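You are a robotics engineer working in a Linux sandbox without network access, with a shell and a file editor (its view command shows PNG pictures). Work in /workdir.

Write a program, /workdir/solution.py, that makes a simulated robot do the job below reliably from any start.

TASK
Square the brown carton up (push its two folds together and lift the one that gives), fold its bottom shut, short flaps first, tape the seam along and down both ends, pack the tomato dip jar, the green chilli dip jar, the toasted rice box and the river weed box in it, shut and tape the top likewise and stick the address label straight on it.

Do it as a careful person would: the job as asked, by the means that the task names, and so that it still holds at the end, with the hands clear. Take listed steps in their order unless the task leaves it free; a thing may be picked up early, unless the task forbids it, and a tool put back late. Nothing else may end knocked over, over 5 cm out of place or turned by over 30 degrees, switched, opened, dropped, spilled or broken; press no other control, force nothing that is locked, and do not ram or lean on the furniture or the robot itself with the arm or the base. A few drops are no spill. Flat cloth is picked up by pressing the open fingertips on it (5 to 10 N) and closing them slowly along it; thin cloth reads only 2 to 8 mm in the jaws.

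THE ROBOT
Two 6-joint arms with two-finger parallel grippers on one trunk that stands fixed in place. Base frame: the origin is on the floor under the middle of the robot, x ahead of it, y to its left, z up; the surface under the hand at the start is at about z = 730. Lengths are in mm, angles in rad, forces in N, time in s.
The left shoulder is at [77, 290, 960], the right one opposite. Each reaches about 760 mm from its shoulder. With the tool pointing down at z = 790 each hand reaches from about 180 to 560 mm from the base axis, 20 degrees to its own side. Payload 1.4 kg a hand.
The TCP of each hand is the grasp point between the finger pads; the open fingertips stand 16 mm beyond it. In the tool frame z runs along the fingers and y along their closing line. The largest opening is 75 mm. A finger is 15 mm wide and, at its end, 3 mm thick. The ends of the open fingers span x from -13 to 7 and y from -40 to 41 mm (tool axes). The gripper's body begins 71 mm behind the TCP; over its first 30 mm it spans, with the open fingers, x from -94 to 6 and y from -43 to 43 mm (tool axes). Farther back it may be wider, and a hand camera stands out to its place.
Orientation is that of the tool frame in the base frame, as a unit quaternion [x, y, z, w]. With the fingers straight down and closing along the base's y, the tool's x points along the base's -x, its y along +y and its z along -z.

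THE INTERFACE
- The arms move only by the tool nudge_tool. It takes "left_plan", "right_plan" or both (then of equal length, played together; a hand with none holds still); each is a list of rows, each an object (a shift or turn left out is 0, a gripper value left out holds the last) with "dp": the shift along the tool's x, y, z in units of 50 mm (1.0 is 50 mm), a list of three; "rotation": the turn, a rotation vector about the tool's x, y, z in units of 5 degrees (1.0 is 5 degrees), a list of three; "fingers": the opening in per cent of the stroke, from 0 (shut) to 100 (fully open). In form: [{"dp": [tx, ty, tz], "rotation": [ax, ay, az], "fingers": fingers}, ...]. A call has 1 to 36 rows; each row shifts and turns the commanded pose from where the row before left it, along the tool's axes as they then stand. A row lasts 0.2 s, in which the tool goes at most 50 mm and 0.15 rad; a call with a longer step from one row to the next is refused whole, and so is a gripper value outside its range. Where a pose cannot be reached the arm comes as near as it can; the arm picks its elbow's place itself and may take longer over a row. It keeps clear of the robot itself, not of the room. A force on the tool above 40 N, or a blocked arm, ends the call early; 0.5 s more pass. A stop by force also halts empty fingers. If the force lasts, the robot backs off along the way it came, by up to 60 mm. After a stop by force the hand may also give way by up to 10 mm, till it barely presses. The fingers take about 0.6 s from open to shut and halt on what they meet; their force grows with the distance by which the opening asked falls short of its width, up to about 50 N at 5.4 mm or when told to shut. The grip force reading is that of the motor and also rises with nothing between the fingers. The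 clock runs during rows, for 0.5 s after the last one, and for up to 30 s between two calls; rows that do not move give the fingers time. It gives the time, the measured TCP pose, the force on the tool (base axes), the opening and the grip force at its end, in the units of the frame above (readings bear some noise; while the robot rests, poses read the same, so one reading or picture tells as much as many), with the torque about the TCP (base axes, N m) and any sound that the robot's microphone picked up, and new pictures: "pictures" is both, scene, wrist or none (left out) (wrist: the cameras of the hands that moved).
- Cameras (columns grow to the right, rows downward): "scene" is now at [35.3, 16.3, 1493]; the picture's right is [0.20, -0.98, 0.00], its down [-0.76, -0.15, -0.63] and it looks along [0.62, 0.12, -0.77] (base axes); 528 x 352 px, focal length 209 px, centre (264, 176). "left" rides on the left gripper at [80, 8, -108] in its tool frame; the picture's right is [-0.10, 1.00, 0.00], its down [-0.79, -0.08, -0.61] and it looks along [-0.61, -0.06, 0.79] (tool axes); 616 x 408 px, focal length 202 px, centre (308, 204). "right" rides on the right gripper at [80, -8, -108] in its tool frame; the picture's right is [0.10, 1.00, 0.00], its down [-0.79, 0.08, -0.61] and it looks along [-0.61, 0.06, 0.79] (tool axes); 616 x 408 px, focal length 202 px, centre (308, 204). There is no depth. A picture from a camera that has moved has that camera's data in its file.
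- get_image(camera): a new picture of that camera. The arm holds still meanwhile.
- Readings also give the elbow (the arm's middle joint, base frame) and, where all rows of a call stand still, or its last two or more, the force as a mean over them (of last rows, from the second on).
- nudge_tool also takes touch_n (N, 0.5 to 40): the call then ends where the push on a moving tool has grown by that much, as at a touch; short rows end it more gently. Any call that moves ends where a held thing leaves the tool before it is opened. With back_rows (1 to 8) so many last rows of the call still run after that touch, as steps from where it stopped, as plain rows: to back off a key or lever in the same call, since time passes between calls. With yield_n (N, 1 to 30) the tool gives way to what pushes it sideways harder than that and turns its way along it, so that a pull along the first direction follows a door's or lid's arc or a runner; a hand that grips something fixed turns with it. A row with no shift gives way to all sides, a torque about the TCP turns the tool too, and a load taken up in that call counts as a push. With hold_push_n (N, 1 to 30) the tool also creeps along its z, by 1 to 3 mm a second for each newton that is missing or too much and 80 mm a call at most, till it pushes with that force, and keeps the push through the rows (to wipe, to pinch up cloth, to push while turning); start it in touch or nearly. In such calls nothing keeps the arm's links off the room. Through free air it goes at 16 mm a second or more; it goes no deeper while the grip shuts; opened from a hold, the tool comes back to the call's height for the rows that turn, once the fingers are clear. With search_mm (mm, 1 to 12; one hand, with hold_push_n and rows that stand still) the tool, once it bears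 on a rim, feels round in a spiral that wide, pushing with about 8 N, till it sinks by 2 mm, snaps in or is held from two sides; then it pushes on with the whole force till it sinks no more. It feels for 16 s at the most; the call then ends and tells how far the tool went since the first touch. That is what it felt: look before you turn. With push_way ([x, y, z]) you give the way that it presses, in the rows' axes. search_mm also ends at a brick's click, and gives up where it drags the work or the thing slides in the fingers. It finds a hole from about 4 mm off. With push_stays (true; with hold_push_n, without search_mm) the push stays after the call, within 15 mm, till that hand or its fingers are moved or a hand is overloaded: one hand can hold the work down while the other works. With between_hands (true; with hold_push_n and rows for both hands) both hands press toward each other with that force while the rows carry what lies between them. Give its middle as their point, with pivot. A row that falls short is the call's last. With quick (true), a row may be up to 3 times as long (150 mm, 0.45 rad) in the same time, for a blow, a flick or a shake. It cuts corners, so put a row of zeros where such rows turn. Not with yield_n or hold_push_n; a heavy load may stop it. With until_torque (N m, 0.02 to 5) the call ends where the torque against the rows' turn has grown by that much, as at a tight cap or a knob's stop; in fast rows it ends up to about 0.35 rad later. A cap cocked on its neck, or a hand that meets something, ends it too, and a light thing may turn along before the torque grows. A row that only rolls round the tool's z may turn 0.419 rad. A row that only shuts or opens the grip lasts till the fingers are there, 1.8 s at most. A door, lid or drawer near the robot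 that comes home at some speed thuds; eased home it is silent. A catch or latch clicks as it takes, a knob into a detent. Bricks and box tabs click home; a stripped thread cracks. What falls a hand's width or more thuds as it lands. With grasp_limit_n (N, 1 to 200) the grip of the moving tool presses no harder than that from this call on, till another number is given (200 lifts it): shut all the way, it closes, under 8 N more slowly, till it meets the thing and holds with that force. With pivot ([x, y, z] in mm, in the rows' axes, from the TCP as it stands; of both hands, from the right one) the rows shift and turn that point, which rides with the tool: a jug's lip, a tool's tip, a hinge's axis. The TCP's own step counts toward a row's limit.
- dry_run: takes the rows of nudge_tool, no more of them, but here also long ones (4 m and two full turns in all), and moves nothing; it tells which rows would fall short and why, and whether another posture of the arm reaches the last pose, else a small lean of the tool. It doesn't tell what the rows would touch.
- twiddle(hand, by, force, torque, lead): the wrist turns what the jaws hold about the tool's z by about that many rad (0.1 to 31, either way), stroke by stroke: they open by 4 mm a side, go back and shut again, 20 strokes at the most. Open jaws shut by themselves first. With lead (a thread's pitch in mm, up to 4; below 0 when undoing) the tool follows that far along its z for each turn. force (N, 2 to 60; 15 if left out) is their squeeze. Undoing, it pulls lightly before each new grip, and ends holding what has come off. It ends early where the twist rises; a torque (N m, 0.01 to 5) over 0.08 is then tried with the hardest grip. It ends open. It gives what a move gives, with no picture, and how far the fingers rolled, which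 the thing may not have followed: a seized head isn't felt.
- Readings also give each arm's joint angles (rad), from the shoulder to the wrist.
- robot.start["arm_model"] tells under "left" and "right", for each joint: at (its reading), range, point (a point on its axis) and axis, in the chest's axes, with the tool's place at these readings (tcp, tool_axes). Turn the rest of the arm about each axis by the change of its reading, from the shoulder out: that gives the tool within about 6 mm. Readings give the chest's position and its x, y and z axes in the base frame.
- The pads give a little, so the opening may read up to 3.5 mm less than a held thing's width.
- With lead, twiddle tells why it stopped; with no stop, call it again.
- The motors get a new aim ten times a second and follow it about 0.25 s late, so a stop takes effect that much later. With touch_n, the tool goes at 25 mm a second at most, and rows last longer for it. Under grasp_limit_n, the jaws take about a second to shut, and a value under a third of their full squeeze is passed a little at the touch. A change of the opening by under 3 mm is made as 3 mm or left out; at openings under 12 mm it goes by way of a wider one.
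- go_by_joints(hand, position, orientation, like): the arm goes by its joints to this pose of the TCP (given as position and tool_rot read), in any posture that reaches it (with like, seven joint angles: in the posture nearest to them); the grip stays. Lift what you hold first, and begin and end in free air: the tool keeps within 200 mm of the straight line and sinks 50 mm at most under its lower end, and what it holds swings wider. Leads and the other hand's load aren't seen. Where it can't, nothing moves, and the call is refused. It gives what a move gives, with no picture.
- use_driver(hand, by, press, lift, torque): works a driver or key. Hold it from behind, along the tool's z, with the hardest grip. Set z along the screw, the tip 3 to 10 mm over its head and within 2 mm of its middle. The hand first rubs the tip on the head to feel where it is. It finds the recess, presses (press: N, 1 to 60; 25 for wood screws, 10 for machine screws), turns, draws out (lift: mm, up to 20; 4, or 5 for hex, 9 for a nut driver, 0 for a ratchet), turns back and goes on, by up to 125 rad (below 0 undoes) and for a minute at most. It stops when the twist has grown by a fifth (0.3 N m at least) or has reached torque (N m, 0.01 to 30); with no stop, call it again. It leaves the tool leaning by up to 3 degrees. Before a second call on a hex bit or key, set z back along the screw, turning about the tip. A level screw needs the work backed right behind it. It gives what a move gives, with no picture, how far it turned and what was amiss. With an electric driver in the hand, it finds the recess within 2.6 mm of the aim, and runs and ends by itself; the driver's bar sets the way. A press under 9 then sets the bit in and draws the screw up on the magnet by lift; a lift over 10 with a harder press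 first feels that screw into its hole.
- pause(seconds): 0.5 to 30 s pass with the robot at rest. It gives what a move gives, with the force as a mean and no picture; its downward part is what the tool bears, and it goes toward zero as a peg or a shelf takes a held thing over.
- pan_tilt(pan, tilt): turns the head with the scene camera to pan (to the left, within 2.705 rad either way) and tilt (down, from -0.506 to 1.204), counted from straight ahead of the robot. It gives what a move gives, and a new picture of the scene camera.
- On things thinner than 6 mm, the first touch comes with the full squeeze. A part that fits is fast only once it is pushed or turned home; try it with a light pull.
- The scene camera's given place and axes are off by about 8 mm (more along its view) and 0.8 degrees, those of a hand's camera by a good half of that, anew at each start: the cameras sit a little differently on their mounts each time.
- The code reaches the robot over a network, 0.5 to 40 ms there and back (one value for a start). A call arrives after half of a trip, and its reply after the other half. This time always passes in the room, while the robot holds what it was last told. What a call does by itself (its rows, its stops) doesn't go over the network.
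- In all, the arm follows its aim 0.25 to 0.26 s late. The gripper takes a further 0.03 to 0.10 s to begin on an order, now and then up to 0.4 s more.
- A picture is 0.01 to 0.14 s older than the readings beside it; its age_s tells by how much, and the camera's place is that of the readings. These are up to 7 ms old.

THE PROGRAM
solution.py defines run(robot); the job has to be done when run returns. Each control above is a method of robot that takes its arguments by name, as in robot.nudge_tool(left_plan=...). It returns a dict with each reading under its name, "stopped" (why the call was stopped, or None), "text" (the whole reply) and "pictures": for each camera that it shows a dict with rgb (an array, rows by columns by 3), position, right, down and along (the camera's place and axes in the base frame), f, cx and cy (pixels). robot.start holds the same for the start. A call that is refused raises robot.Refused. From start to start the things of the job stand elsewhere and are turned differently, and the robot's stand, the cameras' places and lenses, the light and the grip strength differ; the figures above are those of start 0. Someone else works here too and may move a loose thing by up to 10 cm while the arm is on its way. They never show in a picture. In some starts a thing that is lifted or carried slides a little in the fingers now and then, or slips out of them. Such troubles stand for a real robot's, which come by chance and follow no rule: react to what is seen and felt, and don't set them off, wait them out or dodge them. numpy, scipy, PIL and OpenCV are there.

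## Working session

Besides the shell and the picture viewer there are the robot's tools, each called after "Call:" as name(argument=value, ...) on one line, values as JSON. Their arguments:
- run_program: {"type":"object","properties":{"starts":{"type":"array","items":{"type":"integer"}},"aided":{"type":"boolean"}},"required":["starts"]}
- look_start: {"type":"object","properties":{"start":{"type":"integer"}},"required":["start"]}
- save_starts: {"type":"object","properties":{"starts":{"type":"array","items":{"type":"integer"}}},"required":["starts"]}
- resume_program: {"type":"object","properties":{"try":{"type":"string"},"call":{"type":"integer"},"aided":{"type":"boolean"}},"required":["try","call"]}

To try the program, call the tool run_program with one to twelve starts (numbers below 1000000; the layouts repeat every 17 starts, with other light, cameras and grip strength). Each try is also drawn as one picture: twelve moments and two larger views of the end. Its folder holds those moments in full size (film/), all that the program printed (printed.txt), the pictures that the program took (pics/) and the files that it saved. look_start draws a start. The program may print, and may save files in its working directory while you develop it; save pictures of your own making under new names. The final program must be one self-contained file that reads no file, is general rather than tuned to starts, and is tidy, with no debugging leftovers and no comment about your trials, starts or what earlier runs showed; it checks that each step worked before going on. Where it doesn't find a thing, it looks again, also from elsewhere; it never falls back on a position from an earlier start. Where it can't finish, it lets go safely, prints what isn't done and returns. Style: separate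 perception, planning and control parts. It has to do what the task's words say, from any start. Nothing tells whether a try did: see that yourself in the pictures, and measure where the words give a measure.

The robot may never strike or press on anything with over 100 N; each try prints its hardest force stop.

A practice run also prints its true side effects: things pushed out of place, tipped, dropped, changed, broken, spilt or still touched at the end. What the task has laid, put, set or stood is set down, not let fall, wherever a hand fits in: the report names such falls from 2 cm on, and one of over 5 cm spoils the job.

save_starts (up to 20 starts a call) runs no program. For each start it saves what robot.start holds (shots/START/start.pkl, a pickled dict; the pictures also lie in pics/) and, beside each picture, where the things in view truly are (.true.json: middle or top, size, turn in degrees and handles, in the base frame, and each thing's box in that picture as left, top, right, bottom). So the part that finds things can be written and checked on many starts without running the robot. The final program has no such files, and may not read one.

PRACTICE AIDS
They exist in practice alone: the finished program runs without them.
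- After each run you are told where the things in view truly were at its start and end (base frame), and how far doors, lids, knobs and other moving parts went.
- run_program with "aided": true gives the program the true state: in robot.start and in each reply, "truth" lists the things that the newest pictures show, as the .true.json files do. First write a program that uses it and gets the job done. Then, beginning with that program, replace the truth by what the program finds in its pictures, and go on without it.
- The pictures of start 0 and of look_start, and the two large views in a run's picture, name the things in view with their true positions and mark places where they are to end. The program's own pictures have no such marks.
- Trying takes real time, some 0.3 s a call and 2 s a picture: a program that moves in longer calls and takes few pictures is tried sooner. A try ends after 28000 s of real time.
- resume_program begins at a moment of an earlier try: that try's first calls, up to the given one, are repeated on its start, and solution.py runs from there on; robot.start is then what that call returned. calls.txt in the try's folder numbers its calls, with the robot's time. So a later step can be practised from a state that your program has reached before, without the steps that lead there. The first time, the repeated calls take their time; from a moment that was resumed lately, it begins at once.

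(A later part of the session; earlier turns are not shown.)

Call:
resume_program(try="102_start5", call=840, aided=true)

```text
start 5: the program ran to its end; ended at 1092 s after 67 calls; force stops 0; side effects: carton back top is still touched; carton front top is still touched; ct gun is still touched; picture: runs/104_start5/film.png
truly, at the start (base frame, mm): brown carton middle [442.0, -131.0, 732.0], turned -83.0 degrees; tomato dip jar middle [474.0, 133.0, 763.0], turned -75.0 degrees; brown carton inside top [400.0, -136.0, 808.0], turned -83.0 degrees; green chilli dip jar middle [381.0, 132.0, 763.0], turned -157.0 degrees; toasted rice box middle [627.0, 25.0, 750.0], turned 73.0 degrees; river weed box middle [582.0, 121.0, 747.0], turned -123.0 degrees; address label middle [736.0, 132.0, 805.0], turned -97.0 degrees; brown carton left bottom flap middle [356.0, -112.0, 738.0], turned to 0.0 degrees (shut 90.0, open 0.0); brown carton front bottom flap middle [356.0, -142.0, 732.0], turned to 0.0 degrees (shut 90.0, open 0.0); brown carton left wall middle [438.0, -101.0, 738.0], turned to 2.0 degrees (shut 90.0, open 0.0); brown carton back bottom flap middle [376.0, -291.0, 741.0], turned to 0.0 degrees (shut 90.0, open 0.0); black die middle [516.0, 440.0, 742.0], turned -90.0 degrees; brass die middle [516.0, 360.0, 742.0], turned -90.0 degrees; brown carton back wall middle [461.0, -280.0, 741.0], turned to 178.0 degrees (shut 90.0, open 0.0); brown carton left top flap middle [520.0, -91.0, 738.0], turned to 0.0 degrees (shut 90.0, open 0.0); brown carton front top flap middle [528.0, -120.0, 732.0], turned to 0.0 degrees (shut 90.0, open 0.0)
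truly, at the end (base frame, mm): brown carton middle [545.0, -98.0, 780.0], turned -52.0 degrees; address label middle [736.0, 132.0, 805.0], turned -97.0 degrees; brown carton left top flap middle [444.0, -93.0, 824.0], turned to 90.0 degrees (shut 90.0, open 0.0); brown carton front top flap middle [515.0, -122.0, 828.0], turned to 90.3 degrees (shut 90.0, open 0.0); brown carton back top flap middle [456.0, -173.0, 828.0], turned to 90.3 degrees (shut 90.0, open 0.0); red tape gun middle [591.0, -307.0, 937.0], turned 174.0 degrees; brown carton left wall middle [419.0, -64.0, 780.0], turned to 88.6 degrees (shut 90.0, open 0.0); brown carton back wall middle [427.0, -196.0, 780.0], turned to 91.4 degrees (shut 90.0, open 0.0); brown carton right top flap middle [528.0, -202.0, 824.0], turned to 90.0 degrees (shut 90.0, open 0.0); brown carton right wall middle [552.0, -231.0, 780.0], turned to 88.6 degrees (shut 90.0, open 0.0); carton leaflet middle [897.0, -211.0, 863.0], turned -89.0 degrees; label feeder middle [761.0, 128.0, 767.0], turned -97.0 degrees; copper die middle [516.0, 280.0, 742.0], turned -90.0 degrees; hand wheel middle [611.0, 280.0, 737.0], turned -90.0 degrees
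truly, parts that move: brown carton left bottom flap turns from 90 (shut) to 0 (open) degrees: 0 at the start, 0 to 0 on the way, 0 at the end; brown carton front bottom flap turns from 90 (shut) to 0 (open) degrees: 0 at the start, 0 to 0 on the way, 0 at the end; brown carton left wall turns from 90 (shut) to 0 (open) degrees: 2 at the start, 2 to 89.9 on the way, 88.6 at the end; brown carton back bottom flap turns from 90 (shut) to 0 (open) degrees: 0 at the start, 0 to 0 on the way, 0 at the end; brown carton back wall turns from 90 (shut) to 0 (open) degrees: 178 at the start, 90.1 to 178 on the way, 91.4 at the end; brown carton left top flap turns from 90 (shut) to 0 (open) degrees: 0 at the start, 0 to 101.6 on the way, 90 at the end; brown carton front top flap turns from 90 (shut) to 0 (open) degrees: 0 at the start, -0.6 to 90.3 on the way, 90.3 at the end; brown carton back top flap turns from 90 (shut) to 0 (open) degrees: -0.6 at the start, -0.8 to 90.3 on the way, 90.3 at the end
[907] !! Trouble('the roller left its way') tape:2842 lead_gun:2871 roll:2896
calls 907
```

```bash
cd /workdir && cat src/37_taping.py src/63_taping.py && tail -60 runs/104_start5/log.txt | cut -c1-220
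```

```text
class Stroke:
    """The way of the gun's roller over a shut end: up the right wall, along the seam and down the left wall.

    A step is: along the seam, height over it, the gun's tilt, the way of pressing (90 is down), and the force.
    The roller goes round the corners unloaded, since the soft arm would let it snap over them."""
    FORCE, WEIGHT = 5.5, 7.5

    def __init__(self, end, hold, tilt):
        self.end, self.hold, force, weight = end, hold, self.FORCE, self.WEIGHT
        self.waiting = ((-165, -45, -8, 0, 0),)
        self.first = ((-145, -60, -8, 0, 0), (-120.5, -60, -8, 0, 0), (-120.5, -60, -8, 0, force), (-120.5, -36, -8, 0, force),
                      (-120.5, -13, -8, 0, force), (-120.5, -13, -8, 0, 0), (-123, 24, -8, 0, 0), (-95, 24, -8, 90, 0),
                      (-95, 13, -8, 90, 0), (-95, 13, -8, 90, weight), (-60, 13, -4, 90, weight), (-20, 13, 0, 90, weight))
        self.middle = ((20, 13, 18, 90, weight), (58, 13, 37, 90, weight), (80, 13, 48, 90, weight), (96, 13, 56, 90, weight),
                       (96, 14, 57, 90, 0), (124, 16, (57 + tilt) / 2, 90, 0), (124, -14, tilt, 180, 0))
        low = np.maximum(tilt - 8, 57)
        self.last = ((120.5, -14, tilt, 180, 0), (120.5, -14, tilt, 180, force), (120.5, -38, (tilt + low) / 2, 180, force),
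                     (120.5, -62, low, 180, force), (121, -62, low, 180, 0))
        self.cut = ((121, -59, 47, 180, 0), (120, -56, 36, 180, 0), (119, -55, 26, 180, 0), (160, -50, 35, 180, 0))

    def poses(self, carton, steps):
        """The tool's poses at some steps."""
        seam, turns = carton.seam(self.end), [ry(step[2]) @ axes(Y, -Z) for step in steps]
        return [seam * Pose(vec(step[0], 0, step[1]) - R @ Gun.ROLLER, R) * self.hold.pose for step, R in zip(steps, turns)]


class TapingPlanner(ClosingPlanner):
    """Plans the work with the tape gun, which the right hand holds from behind."""
    HOLDING, LIGHT = 9.5, 2.0

    @staticmethod
    def gun_grips(along, yaw, pitch):
        return Pose(np.stack(np.broadcast_arrays(along, -16.0, 27.0), -1), down(yaw, pitch))

    def gun_demand(self, poses):
        """The right hand takes up or lays down the gun."""
        space = self.space(self.right, 55, touch=[World.TOP], skip=["tape gun"], other=None)
        space.held = None
        return Demand(space, [poses.backed(70), poses, poses.moved(30 * Z)], 10, 0.15)

    def stroke(self, end):
        """The stroke that is within reach with a hold near the gun's weight, and its handle low under the left arm."""
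        along, pitch, tilt = grid((-62, -76, -90), range(-8, -33, -6), (58, 66, 74, 82))
        strokes = Stroke(end, Hold(self.right, self.gun_grips(along, 180, pitch), 55, 70), tilt)
        poses = strokes.poses(self.world["carton"], strokes.waiting + strokes.first[::6] + strokes.middle[::2] + strokes.last[::3] + strokes.cut[::2])
        demand = Demand(self.space(self.right, 22, skip=["tape gun"], other=None), poses, 20, 0.25)
        row = choose("lead the tape gun", [demand], -along / 200 - pitch / 400 - tilt / 100)
        return Stroke(end, Hold(self.right, strokes.hold.pose[row], 55, 70), tilt[row])

    def takes_gun(self, hold):
        return bool(ranked([self.gun_demand(Pose.stack([self.world["tape gun"].pose * hold.pose]))], 0))

    def gun_turn(self, goals, costs=0, demands=()):
        """A hold from ahead on the gun, and the one of some poses to which it is carried."""
        gun, options = self.world["tape gun"], []
        along, pitch = grid((-48, -60), (0, 15, 30, 45))
        grips, cost = self.gun_grips(along, 0, pitch), np.abs(pitch - 25) / 200 - along / 200
        for row, merit in ranked([self.gun_demand(gun.pose * grips)], cost, len(cost)):
            options += [(score + merit, Hold(self.right, grips[row], 55, 70), goals[i])
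                        for i, score in ranked([self.gun_demand(goals * grips[row]), *demands], costs)]
        return best_of(options, "turn the tape gun")

    def gun_turn_for(self, hold):
        """How to turn the gun so that it can be taken with a hold from behind."""
        gun = self.world["tape gun"]
        dx, dy, yaw = grid(range(-90, 241, 30), range(-120, 91, 30), range(20, 91, 10))
        goals = Pose(gun.pose(Gun.BALANCE) + np.column_stack([dx, dy, 0 * dx]), rz(yaw)) * Pose(-Gun.BALANCE)
        gap = gun.gap([*self.world.solids("table", gun.name), self.work_room(self.place_of(self.world["carton"]))[0]], goals)
        inset = self.world.table.inset(goals[:, None](vec(Gun.ROLL, Gun.ROLLER, (-30, -3, 0)))).min(1)
        cost = np.hypot(dx, dy) / 600 + yaw / 400 + np.maximum(0, 40 - gap) / 100 + np.maximum(0, 50 - inset) / 100
        return self.gun_turn(goals, np.where((gap > 8) & (inset > 15), cost, np.inf), [self.gun_demand(goals * hold.pose)])

    def steadying(self, stroke):
        """A left fingertip on the shut end, which holds the carton against the roller on its left wall.

        The robot keeps its arms apart by their commands, which lead the pressing hands by far."""
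        carton, left, right = self.world["carton"], self.left, self.right
        seam, poses = carton.seam(stroke.end), stroke.poses(carton, stroke.last[::3])
        turns = aims(left, seam.p, range(20, 71, 10), range(-60, 61, 15))
        along, aside, row = grid((0, 25, 50), (-10, -30, -50), range(len(turns)))
        R = turns[row.astype(int)]
        touch = Touch(np.column_stack([along, aside, 0 * along]), R, foremost(R, -Z))
        demands = [Demand(self.space(left, 0, touch=[carton], other=joined(right.balls(poses, 22))),
                          [touch.pose(seam, 25 * Z), touch.pose(seam)], 15, 0.2)]
        for press in (0 * X, -Stroke.FORCE * seam.R[:, 0]):
            other = body_balls(right.model, right.model.inverse(right.model.leading(
                Pose.stack(poses), press, stroke.hold.pose.local(Gun.ROLLER)))[0], 22)
            leading = left.model.leading(touch.pose(seam), self.holding(press, self.LIGHT), touch.tip)
            demands.append(Demand(Space(left.model, 0, [], other=joined(other)), [leading], 55, 0.05))
        strain = left.model.strain(left.model.lead(demands[0].q[:, 1], self.holding(press), touch.tip))[:, 0]
        row = choose("steady the carton", demands, -aside / 200 + strain / 4 + 3 * np.maximum(0, strain - 1) + slipperiness(R, -Z))
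        return Touch(touch.point[row], R[row], touch.tip[row])

    def holding(self, press, least=HOLDING):
        """The left hand's force on the carton while the roller presses on it. The table bears the rest."""
        sideways = press * (1, 1, 0)
        return -np.interp(norm(sideways), (0, Stroke.FORCE), (least, self.HOLDING)) * Z - 0.72 * sideways

    # ---------------------------------------------------------------- taping

    def take_gun(self, plan):
        """Pick the gun up. The plan gives a hold and anything else, and that is returned."""
        def approach(gun):
            hold, _ = chosen = plan()
            return chosen, lambda gun: {hold.arm: Go(hold.hover(gun.pose), hold.opening)}

        gun, (hold, rest) = self.approach("tape gun", approach)
        self.gun_home = self.gun_home or gun.pose
        self.pick(gun, hold)
        return rest

    def lay_gun(self, goal):
        self.locate(self.set_down(self.right, goal), self.right)

    def tape(self, end):
        """Shut the long flaps and tape them: up the right wall, along the seam and down the left wall."""
        plan, right = self.plan, self.right
        stroke = plan.stroke(end)
        if not plan.takes_gun(stroke.hold):
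            self.lay_gun(self.take_gun(lambda: plan.gun_turn_for(stroke.hold)))
        rest = self.take_gun(lambda: (stroke.hold, self.world["tape gun"].pose))
        stroke.hold = right.holds[1]
        self.go(right, stroke.poses(self.carton, stroke.waiting)[0])
        touch = self.shut_flaps(end)
        self.go(right, stroke.poses(self.carton, stroke.first)[0])
        self.rig.settle(right)
        self.eyes.check_grip(right)
        self.lead_gun(stroke, touch)
        self.lay_gun(rest)
        self.check_tape(end)

    def check_tape(self, end):
        """Look at the seam and at both tails. If the seam is bare, the long flaps have risen again."""
        shut = self.carton
        self.park(self.right)
        self.world.put(shut.sealed(end))
        seam, shares = shut.seam(end), [self.eyes.taped_share("scene", end, 0)]
        if shares[0] < 0.3:
            self.world.put(shut.folded({(wall, end): Carton.rest_after(90) for wall in Carton.long_walls(end)}))
        for arm, side in ((self.right, -1), (self.left, 1)) * (shares[0] > 0.92):
            self.go(arm, self.plan.lookouts(arm, seam((108 * side, 0, -30)), 1, (150, 240), 30, 1.2 * side * seam.R[:, 0])[0])
            shares.append(self.eyes.taped_share(arm.name, end, side))
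            self.park(arm)
        if len(shares) < 3 or min(shares) < 0.7:
            raise Trouble(f"the tape on the {end} has a gap")

    def return_gun(self):
        self.lay_gun(self.take_gun(lambda: self.plan.gun_turn(Pose.stack([self.gun_home]))))
        length, angle = self.world["tape gun"].pose.gap(self.gun_home)
        if length > 25 or angle > 0.25:
            raise Trouble("the tape gun is not in its place")

    def lead_gun(self, stroke, shutting):
        """The left hand holds the flaps shut till the tape does, and then the carton while its left wall is taped."""
        plan, left = self.plan, self.left
        steadying, seam = plan.steadying(stroke), self.carton.seam(stroke.end)
        self.roll(stroke, stroke.first, shutting, plan.HOLDING)
        self.lift_off(left, shutting)
        self.park(left)
        self.roll(stroke, stroke.middle)
        self.go(left, steadying.pose(seam, 25 * Z), 0)
        self.rig.settle(left, within=2)
        self.move(left, [steadying.pose(seam), Go(push=-plan.LIGHT * Z, at=steadying.tip)], speed=50)
        self.roll(stroke, stroke.last, steadying, plan.LIGHT)
        self.lift_off(left, steadying)
        self.park(left)
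        self.roll(stroke, stroke.cut)

    def roll(self, stroke, steps, touch=None, least=0):
        """Lead the gun's roller through some steps. The left hand, if it has a touch on the carton, bears the roller's push."""
        arm, seam, drag = self.right, self.carton.seam(stroke.end), 0.3
        roller = stroke.hold.pose.local(Gun.ROLLER)
        for pose, (*_, angle, force) in zip(stroke.poses(self.carton, steps), steps):
            inward, ahead = vec((cos(angle), 0, -sin(angle)), (sin(angle), 0, cos(angle))) @ seam.R.T
            legs = {arm: Go(pose, push=force * inward + drag * (force > 0) * ahead, at=roller)}
            if touch:
                legs[self.left] = Go(push=self.plan.holding(force * inward, least), at=touch.tip)
            self.bear(legs, speed=45)
            lag = arm.goal(roller) - arm.pose(roller)
            drag = np.clip(drag + 0.6 * (lag @ ahead) / arm.lead_of(ahead, roller), 0, 2)
            if norm(lag) > 28:
                raise Trouble("the roller left its way")
[869]      L [ 468. -129.  852.] lag[ -5.   5. -10.] p[-0.  0. -4.] F[-1.  0.  6.] w44.4
[870]      L [ 467. -127.  845.] lag[-4.  3. -8.] p[-1.  1. -5.] F[-0.  1.  6.] w38.6
[871]      L [ 466. -128.  840.] lag[-3.  3. -9.] p[-1.  0. -6.] F[-1.  0.  7.] w30.4
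[872]      L [ 466. -128.  837.] lag[-3.  4. -5.] p[-0.  0. -7.] F[-1.  0.  8.] w24.6 J0.12@3
[873]      L [ 467. -128.  838.] lag[-4.  4. -6.] p[-0.  0. -8.] F[-0. -0.  8.] w24.6 J0.13@3
[874]      L [ 468. -128.  838.] lag[-5.  4. -6.] p[  0.   0. -10.] F[-2.  1. 11.] w24.6 J0.15@3
[875]      R [ 636. -309.  954.] lag[ 2. -3.  3.] w21.8
[876]      R [ 639. -311.  957.] lag[-1. -0.  0.] w21.8
[877]      R [ 638. -310.  957.] lag[-0. -1.  0.] w21.8
[878]      R [ 638. -312.  956.] lag[0. 1. 1.] w21.8
[880] plan check_grip 0.1s True
[880] plan steadying 0.6s Touch([ 50. -10.   0.] z[-31. -94. -17.] x[ 10.  15. -98.])
[881]      L [ 467. -128.  839.] lag[-4.  4. -6.] p[  0.   0. -10.] F[-0. -1. 11.] w24.6 J0.15@3 R [ 640. -313.  969.] lag[ -1.   2. -12.] w21.8
[882]      L [ 467. -128.  839.] lag[-4.  4. -6.] p[  0.   0. -10.] F[ 0. -1. 11.] w24.6 J0.15@3 R [ 624. -295.  959.] lag[-0.  3. -1.] w21.8
[883]      L [ 467. -128.  839.] lag[-4.  4. -6.] p[  0.  -0. -10.] F[-0. -1. 11.] w24.6 J0.15@3 R [ 622. -293.  957.] lag[1. 1. 1.] p[-0.  0.  0.] F[ 0. -1. -4.] w21.8
[884]      L [ 467. -128.  838.] lag[-4.  4. -6.] p[  0.  -1. -10.] F[-0. -0. 11.] w24.6 J0.14@3 R [ 622. -293.  958.] lag[ 2.  1. -0.] p[-1.  1.  0.] F[-1. -1. -4.] w21.8
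[885]      L [ 466. -130.  839.] lag[-3.  6. -6.] p[  1.  -1. -10.] F[-1.  1. 10.] w24.6 J0.13@3 R [ 622. -293.  958.] lag[ 1.  2. -0.] p[-1.  1.  0.] F[ 2. -1. -4.] w21.8
[886]      L [ 467. -128.  838.] lag[-4.  4. -5.] p[  1.  -1. -10.] F[-0.  0. 10.] w24.4 J0.13@3 R [ 622. -293.  959.] lag[ 2.  2. -1.] p[-1.  2.  0.] F[ 3. -2. -5.] w21.8
[887]      L [ 469. -130.  838.] lag[-6.  6. -6.] p[  1.  -1. -10.] F[0. 0. 9.] w24.4 J0.12@3 R [ 622. -293.  959.] lag[ 1.  2. -2.] p[-2.  2.  0.] F[ 4. -2. -4.] w21.8
[888]      L [ 470. -131.  838.] lag[-7.  7. -5.] p[  1.  -2. -10.] F[-1.  1.  9.] w24.4 J0.12@3 R [ 623. -294.  959.] lag[ 1.  2. -1.] p[-2.  2.  0.] F[ 3. -3. -4.] w21.8
[889]      L [ 470. -131.  838.] lag[-7.  7. -5.] p[  2.  -2. -10.] F[0. 1. 9.] w24.4 J0.11@3 R [ 623. -294.  959.] lag[ 1.  2. -2.] p[-2.  3.  0.] F[ 1. -2. -6.] w21.8
[890]    >> heard: rip
[890]      L [ 471. -132.  838.] lag[-8.  8. -5.] p[  2.  -2. -10.] F[ 1. -1.  8.] w24.4 J0.12@3 R [ 623. -294.  959.] lag[ 0.  2. -2.] p[-3.  3.  0.] F[ 1. -2. -4.] w21.8 J0.11@4
[891]      L [ 470. -133.  837.] lag[-7.  9. -4.] p[  2.  -3. -10.] F[-2.  2.  8.] w24.4 R [ 623. -294.  960.] lag[ 0.  2. -2.] p[-3.  3.  0.] F[ 3. -3. -4.] w21.8 J0.13@4
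[892]      L [ 471. -133.  837.] lag[-8.  9. -5.] p[  2.  -3. -10.] F[-0.  0.  7.] w24.4 J0.11@3 R [ 617. -287.  958.] lag[ 7. -4. -0.] p[-3.  4.  0.] F[ 4. -2. -3.] w21.8 J0.12@4
[893]      L [ 472. -134.  837.] lag[-9.  9. -4.] p[  3.  -3. -10.] F[ 0. -0.  7.] w24.4 R [ 617. -288.  958.] lag[ 6. -4. -0.] p[-3.  4.  0.] F[ 4. -4. -4.] w21.8 J0.14@4
[894]    >> heard: rip, snap, rip
[894]      L [ 472. -134.  837.] lag[-9. 10. -4.] p[  3.  -3. -10.] F[-0. -0.  7.] w24.4 R [ 616. -288.  977.] lag[ 8. -4.  4.] p[-3.  4.  0.] F[ 2. -4. -4.] w21.8 J0.13@4
[895]    >> heard: rip
[895]      L [ 472. -134.  837.] lag[-9. 10. -4.] p[  3.  -3. -10.] F[0. 0. 7.] w24.4 R [ 615. -287. 1006.] lag[ 8. -4. -2.] p[-3.  4.  0.] F[ 1. -2. -6.] w21.8 J0.14@4
[896]      L [ 473. -134.  838.] lag[-10.  10.  -5.] p[  2.  -3. -10.] F[0. 0. 7.] w24.4 J0.12@3 R [ 615. -287. 1005.] lag[ 9. -5. -1.] p[-3.  4.  0.] F[-1. -2. -5.] w21.8 J0.11@4
[897]      L [ 472. -133.  838.] lag[-9.  9. -5.] p[  2.  -2. -10.] F[-0.  0.  8.] w24.4 J0.13@3 R [ 614. -286. 1005.] lag[ 9. -6. -1.] p[-2.  3.  0.] F[-2. -1. -6.] w21.8
[898]      L [ 472. -132.  838.] lag[-9.  8. -6.] p[  1.  -2. -10.] F[-0. -0.  8.] w24.4 J0.14@3 R [ 614. -286. 1006.] lag[ 9. -6. -1.] p[-2.  2.  0.] F[ 0.  0. -3.] w21.8
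[899]      L [ 470. -132.  839.] lag[-8.  7. -6.] p[  1.  -1. -10.] F[ 1. -2.  9.] w24.4 J0.15@3 R [ 613. -285. 1006.] lag[10. -7. -1.] p[-1.  1.  0.] F[ 2. -1. -4.] w21.8
[900]      L [ 469. -129.  838.] lag[-6.  5. -5.] p[  0.  -1. -10.] F[ 1. -0. 10.] w24.4 J0.15@3 R [ 615. -288. 1007.] lag[ 8. -4. -3.] p[-1.  1.  0.] F[-0.  1. -4.] w21.8
[901]      L [ 468. -129.  839.] lag[-5.  5. -6.] p[  0.   0. -10.] F[ 0. -1. 10.] w24.4 J0.16@3 R [ 624. -294. 1010.] lag[-0.  2. -5.] w21.8
[902]      L [ 468. -129.  839.] lag[-5.  5. -6.] p[  0.   0. -10.] F[ 1. -0. 10.] w24.4 J0.16@3 R [ 624. -294. 1050.] lag[ 1.  1. -8.] w21.8
[903]      L [ 468. -129.  839.] lag[-5.  5. -6.] p[  0.   0. -10.] F[ 0.  0. 10.] w24.4 J0.16@3 R [ 607. -276. 1044.] lag[-0.  4. -2.] w21.8
[904]      L [ 468. -129.  839.] lag[-5.  5. -6.] p[  0.   0. -10.] F[ 0.  0. 11.] w24.4 J0.16@3 R [ 608. -275. 1031.] lag[-1.  3. -1.] w21.8
[905]      L [ 468. -129.  839.] lag[-5.  5. -6.] p[  0.  -0. -10.] F[ 0. -0. 11.] w24.4 J0.16@3 R [ 606. -280. 1019.] lag[ 2.  8. 11.] p[-0.  0. -2.] F[ 3. -1. -3.] w21.8
[906]      L [ 468. -129.  839.] lag[-5.  5. -6.] p[  0.  -0. -10.] F[ 1. -1. 10.] w24.4 J0.16@3 R [ 602. -283. 1009.] lag[ 5. 11. 21.] p[-0.  0. -5.] F[ 0. -1. -3.] w21.8
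[907]      L [ 468. -129.  839.] lag[-5.  5. -6.] p[  0.  -0. -10.] F[ 0. -0. 11.] w24.4 J0.16@3 R [ 599. -286.  992.] lag[ 8. 14. 39.] p[-0.  0. -8.] F[-3.  1. -6.] w21.8
[907] Traceback (most recent call last):
  File "solution.py", line 3151, in run
    try: main(j)
         ~~~~^^^
  File "solution.py", line 3163, in main
    j.tape('top'); j.mark('taped2'); j.stick_label(); j.mark('stuck'); j.smooth_label(); j.mark('label'); j.return_gun(); j.park(j.left,j.right); j.rig.look('scene'); j.mark('end')
    ~~~~~~^^^^^^^
  File "solution.py", line 2842, in tape
    self.lead_gun(stroke, touch)
    ~~~~~~~~~~~~~^^^^^^^^^^^^^^^
  File "solution.py", line 2871, in lead_gun
    self.roll(stroke, stroke.first, shutting, plan.HOLDING)
    ~~~~~~~~~^^^^^^^^^^^^^^^^^^^^^^^^^^^^^^^^^^^^^^^^^^^^^^
  File "solution.py", line 2896, in roll
    raise Trouble("the roller left its way")
<run_path>.Trouble: the roller left its way

[907] !! Trouble('the roller left its way') tape:2842 lead_gun:2871 roll:2896
```

View /workdir/runs/104_start5/film.png

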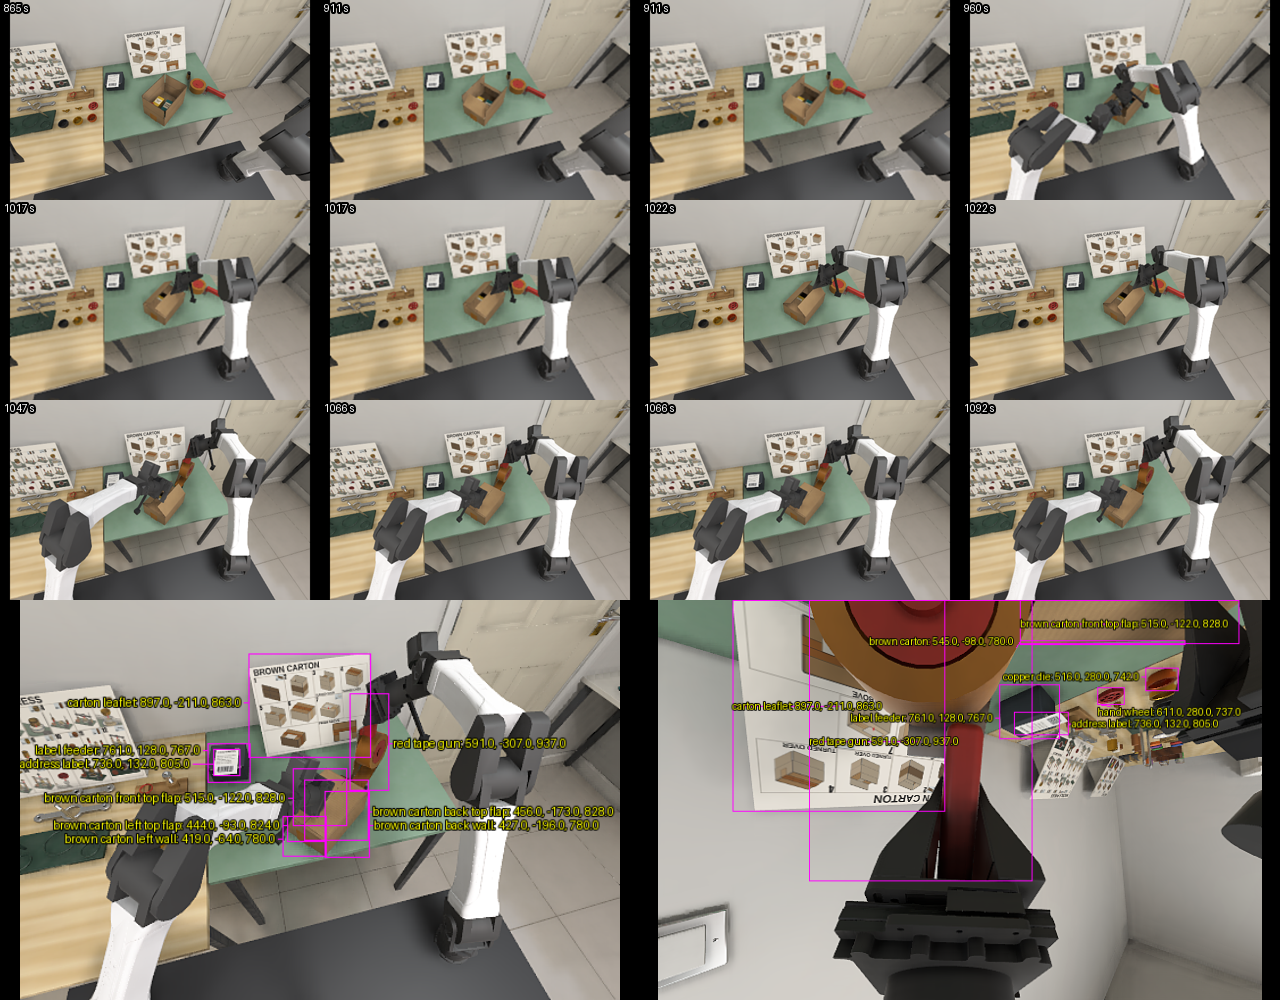

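```bash
cd /workdir && head -42 runs/104_start5/log.txt | cut -c1-200; cat src/40_control.py
```

```text
[840] plan stroke 0.0s Stroke(Hold(right <[-62. -16.  27.] x[85. -0. 53.] z[ 53.  -0. -85.]> 55) 66.0)
[841]      R [ 505. -527.  810.] lag[-0. -1. -7.] w54.4
[843] find ['right'] tape g [ 564. -458.  730.] yaw 40 | moved [-0.  1.  0.] | TRUE [([572.0, -454.0, 759.0], 40.0, 0)]
[844]      R [ 506. -528.  806.] lag[-1.  0. -3.] w54.4
[845]      R [ 505. -526.  803.] lag[-1. -1.  0.] w54.4
[846]      R [ 504. -528.  802.] lag[0. 0. 1.] w54.4
[847]      R [ 504. -528.  801.] lag[ 0. -0.  1.] w54.4
[848]      R [ 523. -512.  762.] lag[ 2.  1. -2.] w54.4
[849]      R [ 524. -510.  760.] lag[ 1. -0.  0.] w54.4
[850]      R [ 532. -504.  742.] lag[1. 0. 1.] w54.4
[851]      R [ 533. -505.  743.] lag[0. 1. 1.] w21.8
[852]      R [ 533. -503.  768.] lag[-0. -2.  5.] w21.8
[853]      R [ 649. -329.  971.] lag[ 1. -1.  4.] w21.8
[854] plan shutting 0.0s Touch([55.  0.  0.] z[ 45. -55. -71.] x[-45.  55. -71.])
[855]      L [ 461. -123.  914.] lag[ 3. -2. -3.] w75.0
[857] find ['left'] carton [ 495. -163.  778.] yaw -51 Y[  1.   0. 100.] sh 90 Fb=90 Ft=49 Rb=90 Rt=75 Bb=90 Bt=48 Lb=90 Lt=79 | moved [-1.  1. -3.] | TRUE carton [ 499. -161.  780.] yaw -51 Y[  0.   
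[858]      L [ 461. -124.  912.] lag[ 2. -0. -4.] w75.0
[859]      L [ 462. -124.  909.] lag[ 1. -0. -2.] w75.0
[860]      L [ 463. -127.  905.] lag[-0.  2.  3.] w75.0
[861]      L [ 465. -124.  903.] lag[-2. -0.  4.] w75.0
[862]      L [ 463. -123.  890.] lag[ 0. -1. -0.] p[-1.  1.  1.] F[-0.  0.  0.] w75.0
[863]      L [ 463. -125.  882.] lag[-0.  1. -7.] p[-1.  0.  1.] F[0. 0. 0.] w75.0
[864]      L [ 463. -124.  868.] lag[ 0. -0.  1.] p[ 0. -0. -0.] F[-1.  2.  0.] w75.0
[865]      L [ 466. -129.  866.] lag[ -3.   5. -13.] p[ 0. -0. -0.] F[-0. -0.  2.] w67.0
[866]      L [ 468. -129.  863.] lag[ -5.   5. -11.] p[ 1. -1. -2.] F[-2. -0.  3.] w64.0
[867]      L [ 469. -131.  858.] lag[ -6.   6. -10.] p[ 1. -1. -3.] F[ 0. -1.  4.] w56.2
[868]      L [ 469. -131.  856.] lag[ -6.   7. -11.] p[-0. -0. -3.] F[-2.  2.  5.] w48.4
[869]      L [ 468. -129.  852.] lag[ -5.   5. -10.] p[-0.  0. -4.] F[-1.  0.  6.] w44.4
[870]      L [ 467. -127.  845.] lag[-4.  3. -8.] p[-1.  1. -5.] F[-0.  1.  6.] w38.6
[871]      L [ 466. -128.  840.] lag[-3.  3. -9.] p[-1.  0. -6.] F[-1.  0.  7.] w30.4
[872]      L [ 466. -128.  837.] lag[-3.  4. -5.] p[-0.  0. -7.] F[-1.  0.  8.] w24.6 J0.12@3
[873]      L [ 467. -128.  838.] lag[-4.  4. -6.] p[-0.  0. -8.] F[-0. -0.  8.] w24.6 J0.13@3
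[874]      L [ 468. -128.  838.] lag[-5.  4. -6.] p[  0.   0. -10.] F[-2.  1. 11.] w24.6 J0.15@3
[875]      R [ 636. -309.  954.] lag[ 2. -3.  3.] w21.8
[876]      R [ 639. -311.  957.] lag[-1. -0.  0.] w21.8
[877]      R [ 638. -310.  957.] lag[-0. -1.  0.] w21.8
[878]      R [ 638. -312.  956.] lag[0. 1. 1.] w21.8
[880] plan check_grip 0.1s True
[880] plan steadying 0.6s Touch([ 50. -10.   0.] z[-31. -94. -17.] x[ 10.  15. -98.])
[881]      L [ 467. -128.  839.] lag[-4.  4. -6.] p[  0.   0. -10.] F[-0. -1. 11.] w24.6 J0.15@3 R [ 640. -313.  969.] lag[ -1.   2. -12.] w21.8
[882]      L [ 467. -128.  839.] lag[-4.  4. -6.] p[  0.   0. -10.] F[ 0. -1. 11.] w24.6 J0.15@3 R [ 624. -295.  959.] lag[-0.  3. -1.] w21.8
[883]      L [ 467. -128.  839.] lag[-4.  4. -6.] p[  0.  -0. -10.] F[-0. -1. 11.] w24.6 J0.15@3 R [ 622. -293.  957.] lag[1. 1. 1.] p[-0.  0.  0.] F[ 0. -1. -4.] w21.8


# ======================================================================
# Control
# ======================================================================

class Arm:
    """One arm's state: what it was told, and where it truly is."""

    def __init__(self, name, start):
        self.name = name
        chain = Chain(name, start["arm_model"][name])
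        reading = self.reading(start)
        self.model = ArmModel(chain, reading.inverse() * View(name, start["pictures"][name]).given)
        self.read(start)
        self.fingers = 100 * min(1, self.width / 75)
        self.load, self.held, self.holds = (0.0, np.zeros(3)), None, None
        self.forget_command()

    def reading(self, reply):
        rotation = Rotation.from_quat(reply[self.name + "_tool_rot"]).as_matrix()
        return Pose(reply[self.name + "_position"], rotation)

    def read(self, reply):
        chain = self.model.chain
        q = np.array(reply[self.name + "_joint angles"])[chain.JOINTS]
        self.read_pose = self.reading(reply)
        self.q_read = q + np.clip(chain.inverse(self.read_pose)[0] - q, -0.001, 0.001)
        self.force = np.array(reply[self.name + "_ft_force"], float)
        self.width = reply[self.name + "_grip_width"]

    def forget_command(self):
        """Take the arm's present place for its command."""
        self.command, self.q_command = self.read_pose, self.q_read
        self.q_goal = self.model.true_joints(self.q_read)
        self.lead, self.push = np.zeros(6), np.zeros(3)
        self.trim, self.adrift, self.told_fingers = np.zeros(6), True, None

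    def take(self, thing, hold):
        """Note that the hand holds a thing, both being where they are now."""
        hold.pose = thing.pose.inverse() * self.pose
        self.holds, self.held = (thing, hold), thing.balls(self.pose)
        self.load = (thing.WEIGHT, hold.pose.local(thing.BALANCE))

    def carrying(self, q):
        """How far the joints must lead to bear what the hand holds."""
        weight, at = self.load
        return self.model.lead(q, weight * Z, at) if weight else 0

    @property
    def q_flexed(self):
        """The read joints, with the links' flex under the present load."""
        model = self.model
        load = (self.q_command - self.q_read) * model.STIFFNESS
        load -= np.clip(load, -0.04 * model.STIFFNESS ** 0.6, 0.04 * model.STIFFNESS ** 0.6)
        return self.q_read + model.sag(self.q_read) - load * model.FLEX

    @property
    def q(self):
        return self.q_flexed + self.model.calibration[:6]

    @property
    def pose(self):
        return self.model.forward(self.q)

    @property
    def goal(self):
        return self.model.forward(self.q_goal)

    @property
    def busy(self):
        return self.holds is not None or bool(self.push.any())

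    @property
    def opening(self):
        """The opening that the fingers have, or will have."""
        return max(self.width, 0.75 * self.fingers)

    def balls(self, poses=None, opening=None):
        """The balls that fill the arm at its goal, or at each of some poses."""
        q = self.q_goal if poses is None else self.model.inverse(Pose.stack(poses))[0]
        return body_balls(self.model, q, self.opening if opening is None else opening, self.held)

    def error(self, at=FINGERTIP):
        """The force that would bring a point of the tool to its goal."""
        return self.model.stiffness(self.q, at) @ (self.goal(at) - self.pose(at))

    def lead_of(self, push, at):
        """How far the command must lead the tool to exert a force."""
        return norm(np.linalg.solve(self.model.stiffness(self.q, at), push))

    @property
    def lag(self):
        """From where the tool is to where it should be."""
        return self.goal.p - self.pose.p


class Go:
    """A waypoint: a pose or joint angles, the opening in mm, and a force to exert."""

    def __init__(self, to=None, opening=None, push=None, at=FINGERTIP):
        self.to, self.opening, self.push, self.at = to, opening, push, at


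class Rig:
    """Moves the arms in true coordinates and takes calibrated pictures."""

    def __init__(self, robot):
        self.robot = robot
        self.left, self.right = Arm("left", robot.start), Arm("right", robot.start)
        self.arms = {"left": self.left, "right": self.right}
        self.calibration = Calibration({name: arm.model for name, arm in self.arms.items()})
        self.balances = {name: View(name, picture).balance() for name, picture in robot.start["pictures"].items()}
        self.heard = ""

    def call(self, control, **arguments):
        try:
            reply = getattr(self.robot, control)(**arguments)
        except self.robot.Refused as refusal:
            raise Trouble(f"the robot refused a call: {refusal}") from None
        if "left_position" in reply:
            for arm in self.arms.values():
                arm.read(reply)
        self.heard += "".join(line for line in reply["text"].splitlines() if line.startswith("heard"))
        return reply

    def look(self, camera):
        view = View(camera, self.call("get_image", camera=camera)["pictures"][camera])
        if camera in self.arms:
            view.q, view.opening = self.arms[camera].q_flexed, self.arms[camera].width
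        view.pose = self.calibration.camera(view)
        view.cast, view.table_level = self.balances[camera]
        view.blockers = np.vstack([np.column_stack(body_balls(arm.model, arm.q, arm.width, arm.held))
                                   for arm in self.arms.values()])
        return view

    def move(self, left=None, right=None, speed=150, spin=0.6, rest=0, **options):
        """Lead one or both arms through waypoints together."""
        ways = {arm: way if isinstance(way, list) else [way]
                for arm, way in ((self.left, left), (self.right, right)) if way is not None}
        steps = {arm: [(arm.q_goal, arm.lead, arm.fingers)] for arm in ways}
        for i in range(max(map(len, ways.values()))):
            legs = {arm: way[i] if i < len(way) else Go() for arm, way in ways.items()}
            legs = {arm: leg if isinstance(leg, Go) else Go(leg) for arm, leg in legs.items()}
            count = max(self.rows_needed(arm, steps[arm][-1], leg, speed / 5, spin / 5)
                        for arm, leg in legs.items())
            for arm, leg in legs.items():
                steps[arm] += self.interpolate(arm, steps[arm][-1], leg, count)
                arm.push = arm.push if leg.push is None else leg.push
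        steps = {arm: rows[1:] + rows[-1:] * rest for arm, rows in steps.items()}
        for first in range(0, len(next(iter(steps.values()))), 36):
            self.play({arm: rows[first:first + 36] for arm, rows in steps.items()}, options)

    @staticmethod
    def lead_for(arm, q, leg, lead):
        if leg.push is None:
            return lead
        lead = arm.model.lead(q, leg.push, leg.at)
        return lead / np.maximum(1, arm.model.strain(lead))

    @staticmethod
    def joints_along(arm, q, leg, parts):
        if leg.to is None:
            return np.tile(q, (len(parts), 1))
        if isinstance(leg.to, np.ndarray):
            return q + (leg.to - q) * parts[:, None]
        joints, margin = arm.model.inverse(arm.model.forward(q).towards(leg.to, parts))
        if margin[parts > 0].min() < -0.08:
            raise Trouble(f"the {arm.name} hand cannot reach a place")
        return joints

    def rows_needed(self, arm, before, leg, shift, angle):
        q, lead, _ = before
        parts = np.linspace(0, 1, 9)
        joints = self.joints_along(arm, q, leg, parts)
        joints = joints + lead + (self.lead_for(arm, joints, leg, lead) - lead) * parts[:, None]
        poses = arm.model.forward(joints)
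        length, turned = 8 * np.max(poses[:-1].gap(poses[1:]), 1)
        swing = 8 * np.abs(np.diff(joints, axis=0)).max()
        return max(1, int(np.ceil(max(length / shift, turned / angle, swing / 0.25) - 1e-6)))

    def interpolate(self, arm, before, leg, count):
        q, lead, fingers = before
        if leg.opening is not None:
            fingers = float(np.clip(leg.opening / 0.75, 0, 100))
        parts = np.arange(1, count + 1) / count
        joints = self.joints_along(arm, q, leg, parts)
        leads = lead + (self.lead_for(arm, joints, leg, lead) - lead) * parts[:, None]
        return [(q, lead, fingers) for q, lead in zip(joints, leads)]

    def play(self, steps, options):
        plans, ends = {}, {}
        for arm, rows in steps.items():
            plan, command, fingers, chain = [], arm.command, arm.told_fingers, arm.model.chain
            for q, lead, opening in rows:
                q_command = np.clip(arm.model.read_joints(q) + lead + arm.carrying(q) + arm.trim,
                                    chain.low + 0.003, chain.high - 0.003)
                pose = chain.forward(q_command)
                length, angle = command.gap(pose)
                pose = command.towards(pose, min(1, 49 / (length + 1e-6), 0.148 / (angle + 1e-6)))
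                step = command.inverse() * pose
                plan.append({"dp": (step.p / 50).tolist(),
                             "rotation": (np.degrees(log_rot(step.R)) / 5).tolist()})
                if opening != fingers:
                    plan[-1]["fingers"] = fingers = opening
                command = pose
            plans[arm.name + "_plan"], ends[arm] = plan, (command, q_command, *rows[-1])
        reply = self.call("nudge_tool", **plans, **options)
        stopped = reply["stopped"] or ("out of reach" if "out of reach" in reply["text"] else None)
        for arm, end in ends.items():
            arm.command, arm.q_command, arm.q_goal, arm.lead, arm.fingers = end
            arm.told_fingers = arm.fingers
            if stopped:
                arm.forget_command()
        if stopped:
            raise Trouble(f"a move ended early: {stopped}")

    def anchor(self, arm):
        """In free air, give the command as an absolute pose: stops and limits make it drift."""
        arm.trim, arm.adrift = np.zeros(6), False
        arm.q_command = arm.model.read_joints(arm.q_goal) + arm.carrying(arm.q_goal)
        arm.command = arm.model.chain.forward(arm.q_command)
        reply = self.call("go_by_joints", hand=arm.name, position=arm.command.p.tolist(),
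                          orientation=Rotation.from_matrix(arm.command.R).as_quat().tolist(),
                          like=np.insert(arm.q_command, 2, 0).tolist())
        if reply["stopped"]:
            arm.forget_command()
            raise Trouble(f"a move ended early: {reply['stopped']}")

    def settle(self, *arms, within=1.0, tries=3):
        """In free air, make up for friction and load till the tools are at their goals."""
        for _ in range(tries):
            late = [arm for arm in arms if np.linalg.norm(arm.lag) > within]
            if not late:
                return
            for arm in late:
                arm.trim = np.clip(arm.trim + 0.9 * (arm.q_goal - arm.q), -0.2, 0.2)
            self.move(**{arm.name: Go() for arm in late})

    def bear(self, speed=120, **legs):
        """Move tools that rest on something and change their forces, in steps that the robot allows."""
        arms = {self.arms[name]: leg for name, leg in legs.items()}
        before = {arm: (arm.goal, arm.push) for arm in arms}
        steps = max(arm.lead_of(leg.push - arm.push, leg.at) / (26 if arm.lead_of(leg.push, leg.at) < 70 else 13)
                    for arm, leg in arms.items())
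        for part in np.linspace(0, 1, 2 + int(steps))[1:]:
            self.move(speed=speed, **{arm.name: Go(arms[arm].to and pose.towards(arms[arm].to, part), arms[arm].opening,
                                                   push + (arms[arm].push - push) * part, arms[arm].at)
                                      for arm, (pose, push) in before.items()})

    def grip(self, arm, opening, **options):
        self.move(**{arm.name: Go(opening=opening)}, rest=1, **options)
```

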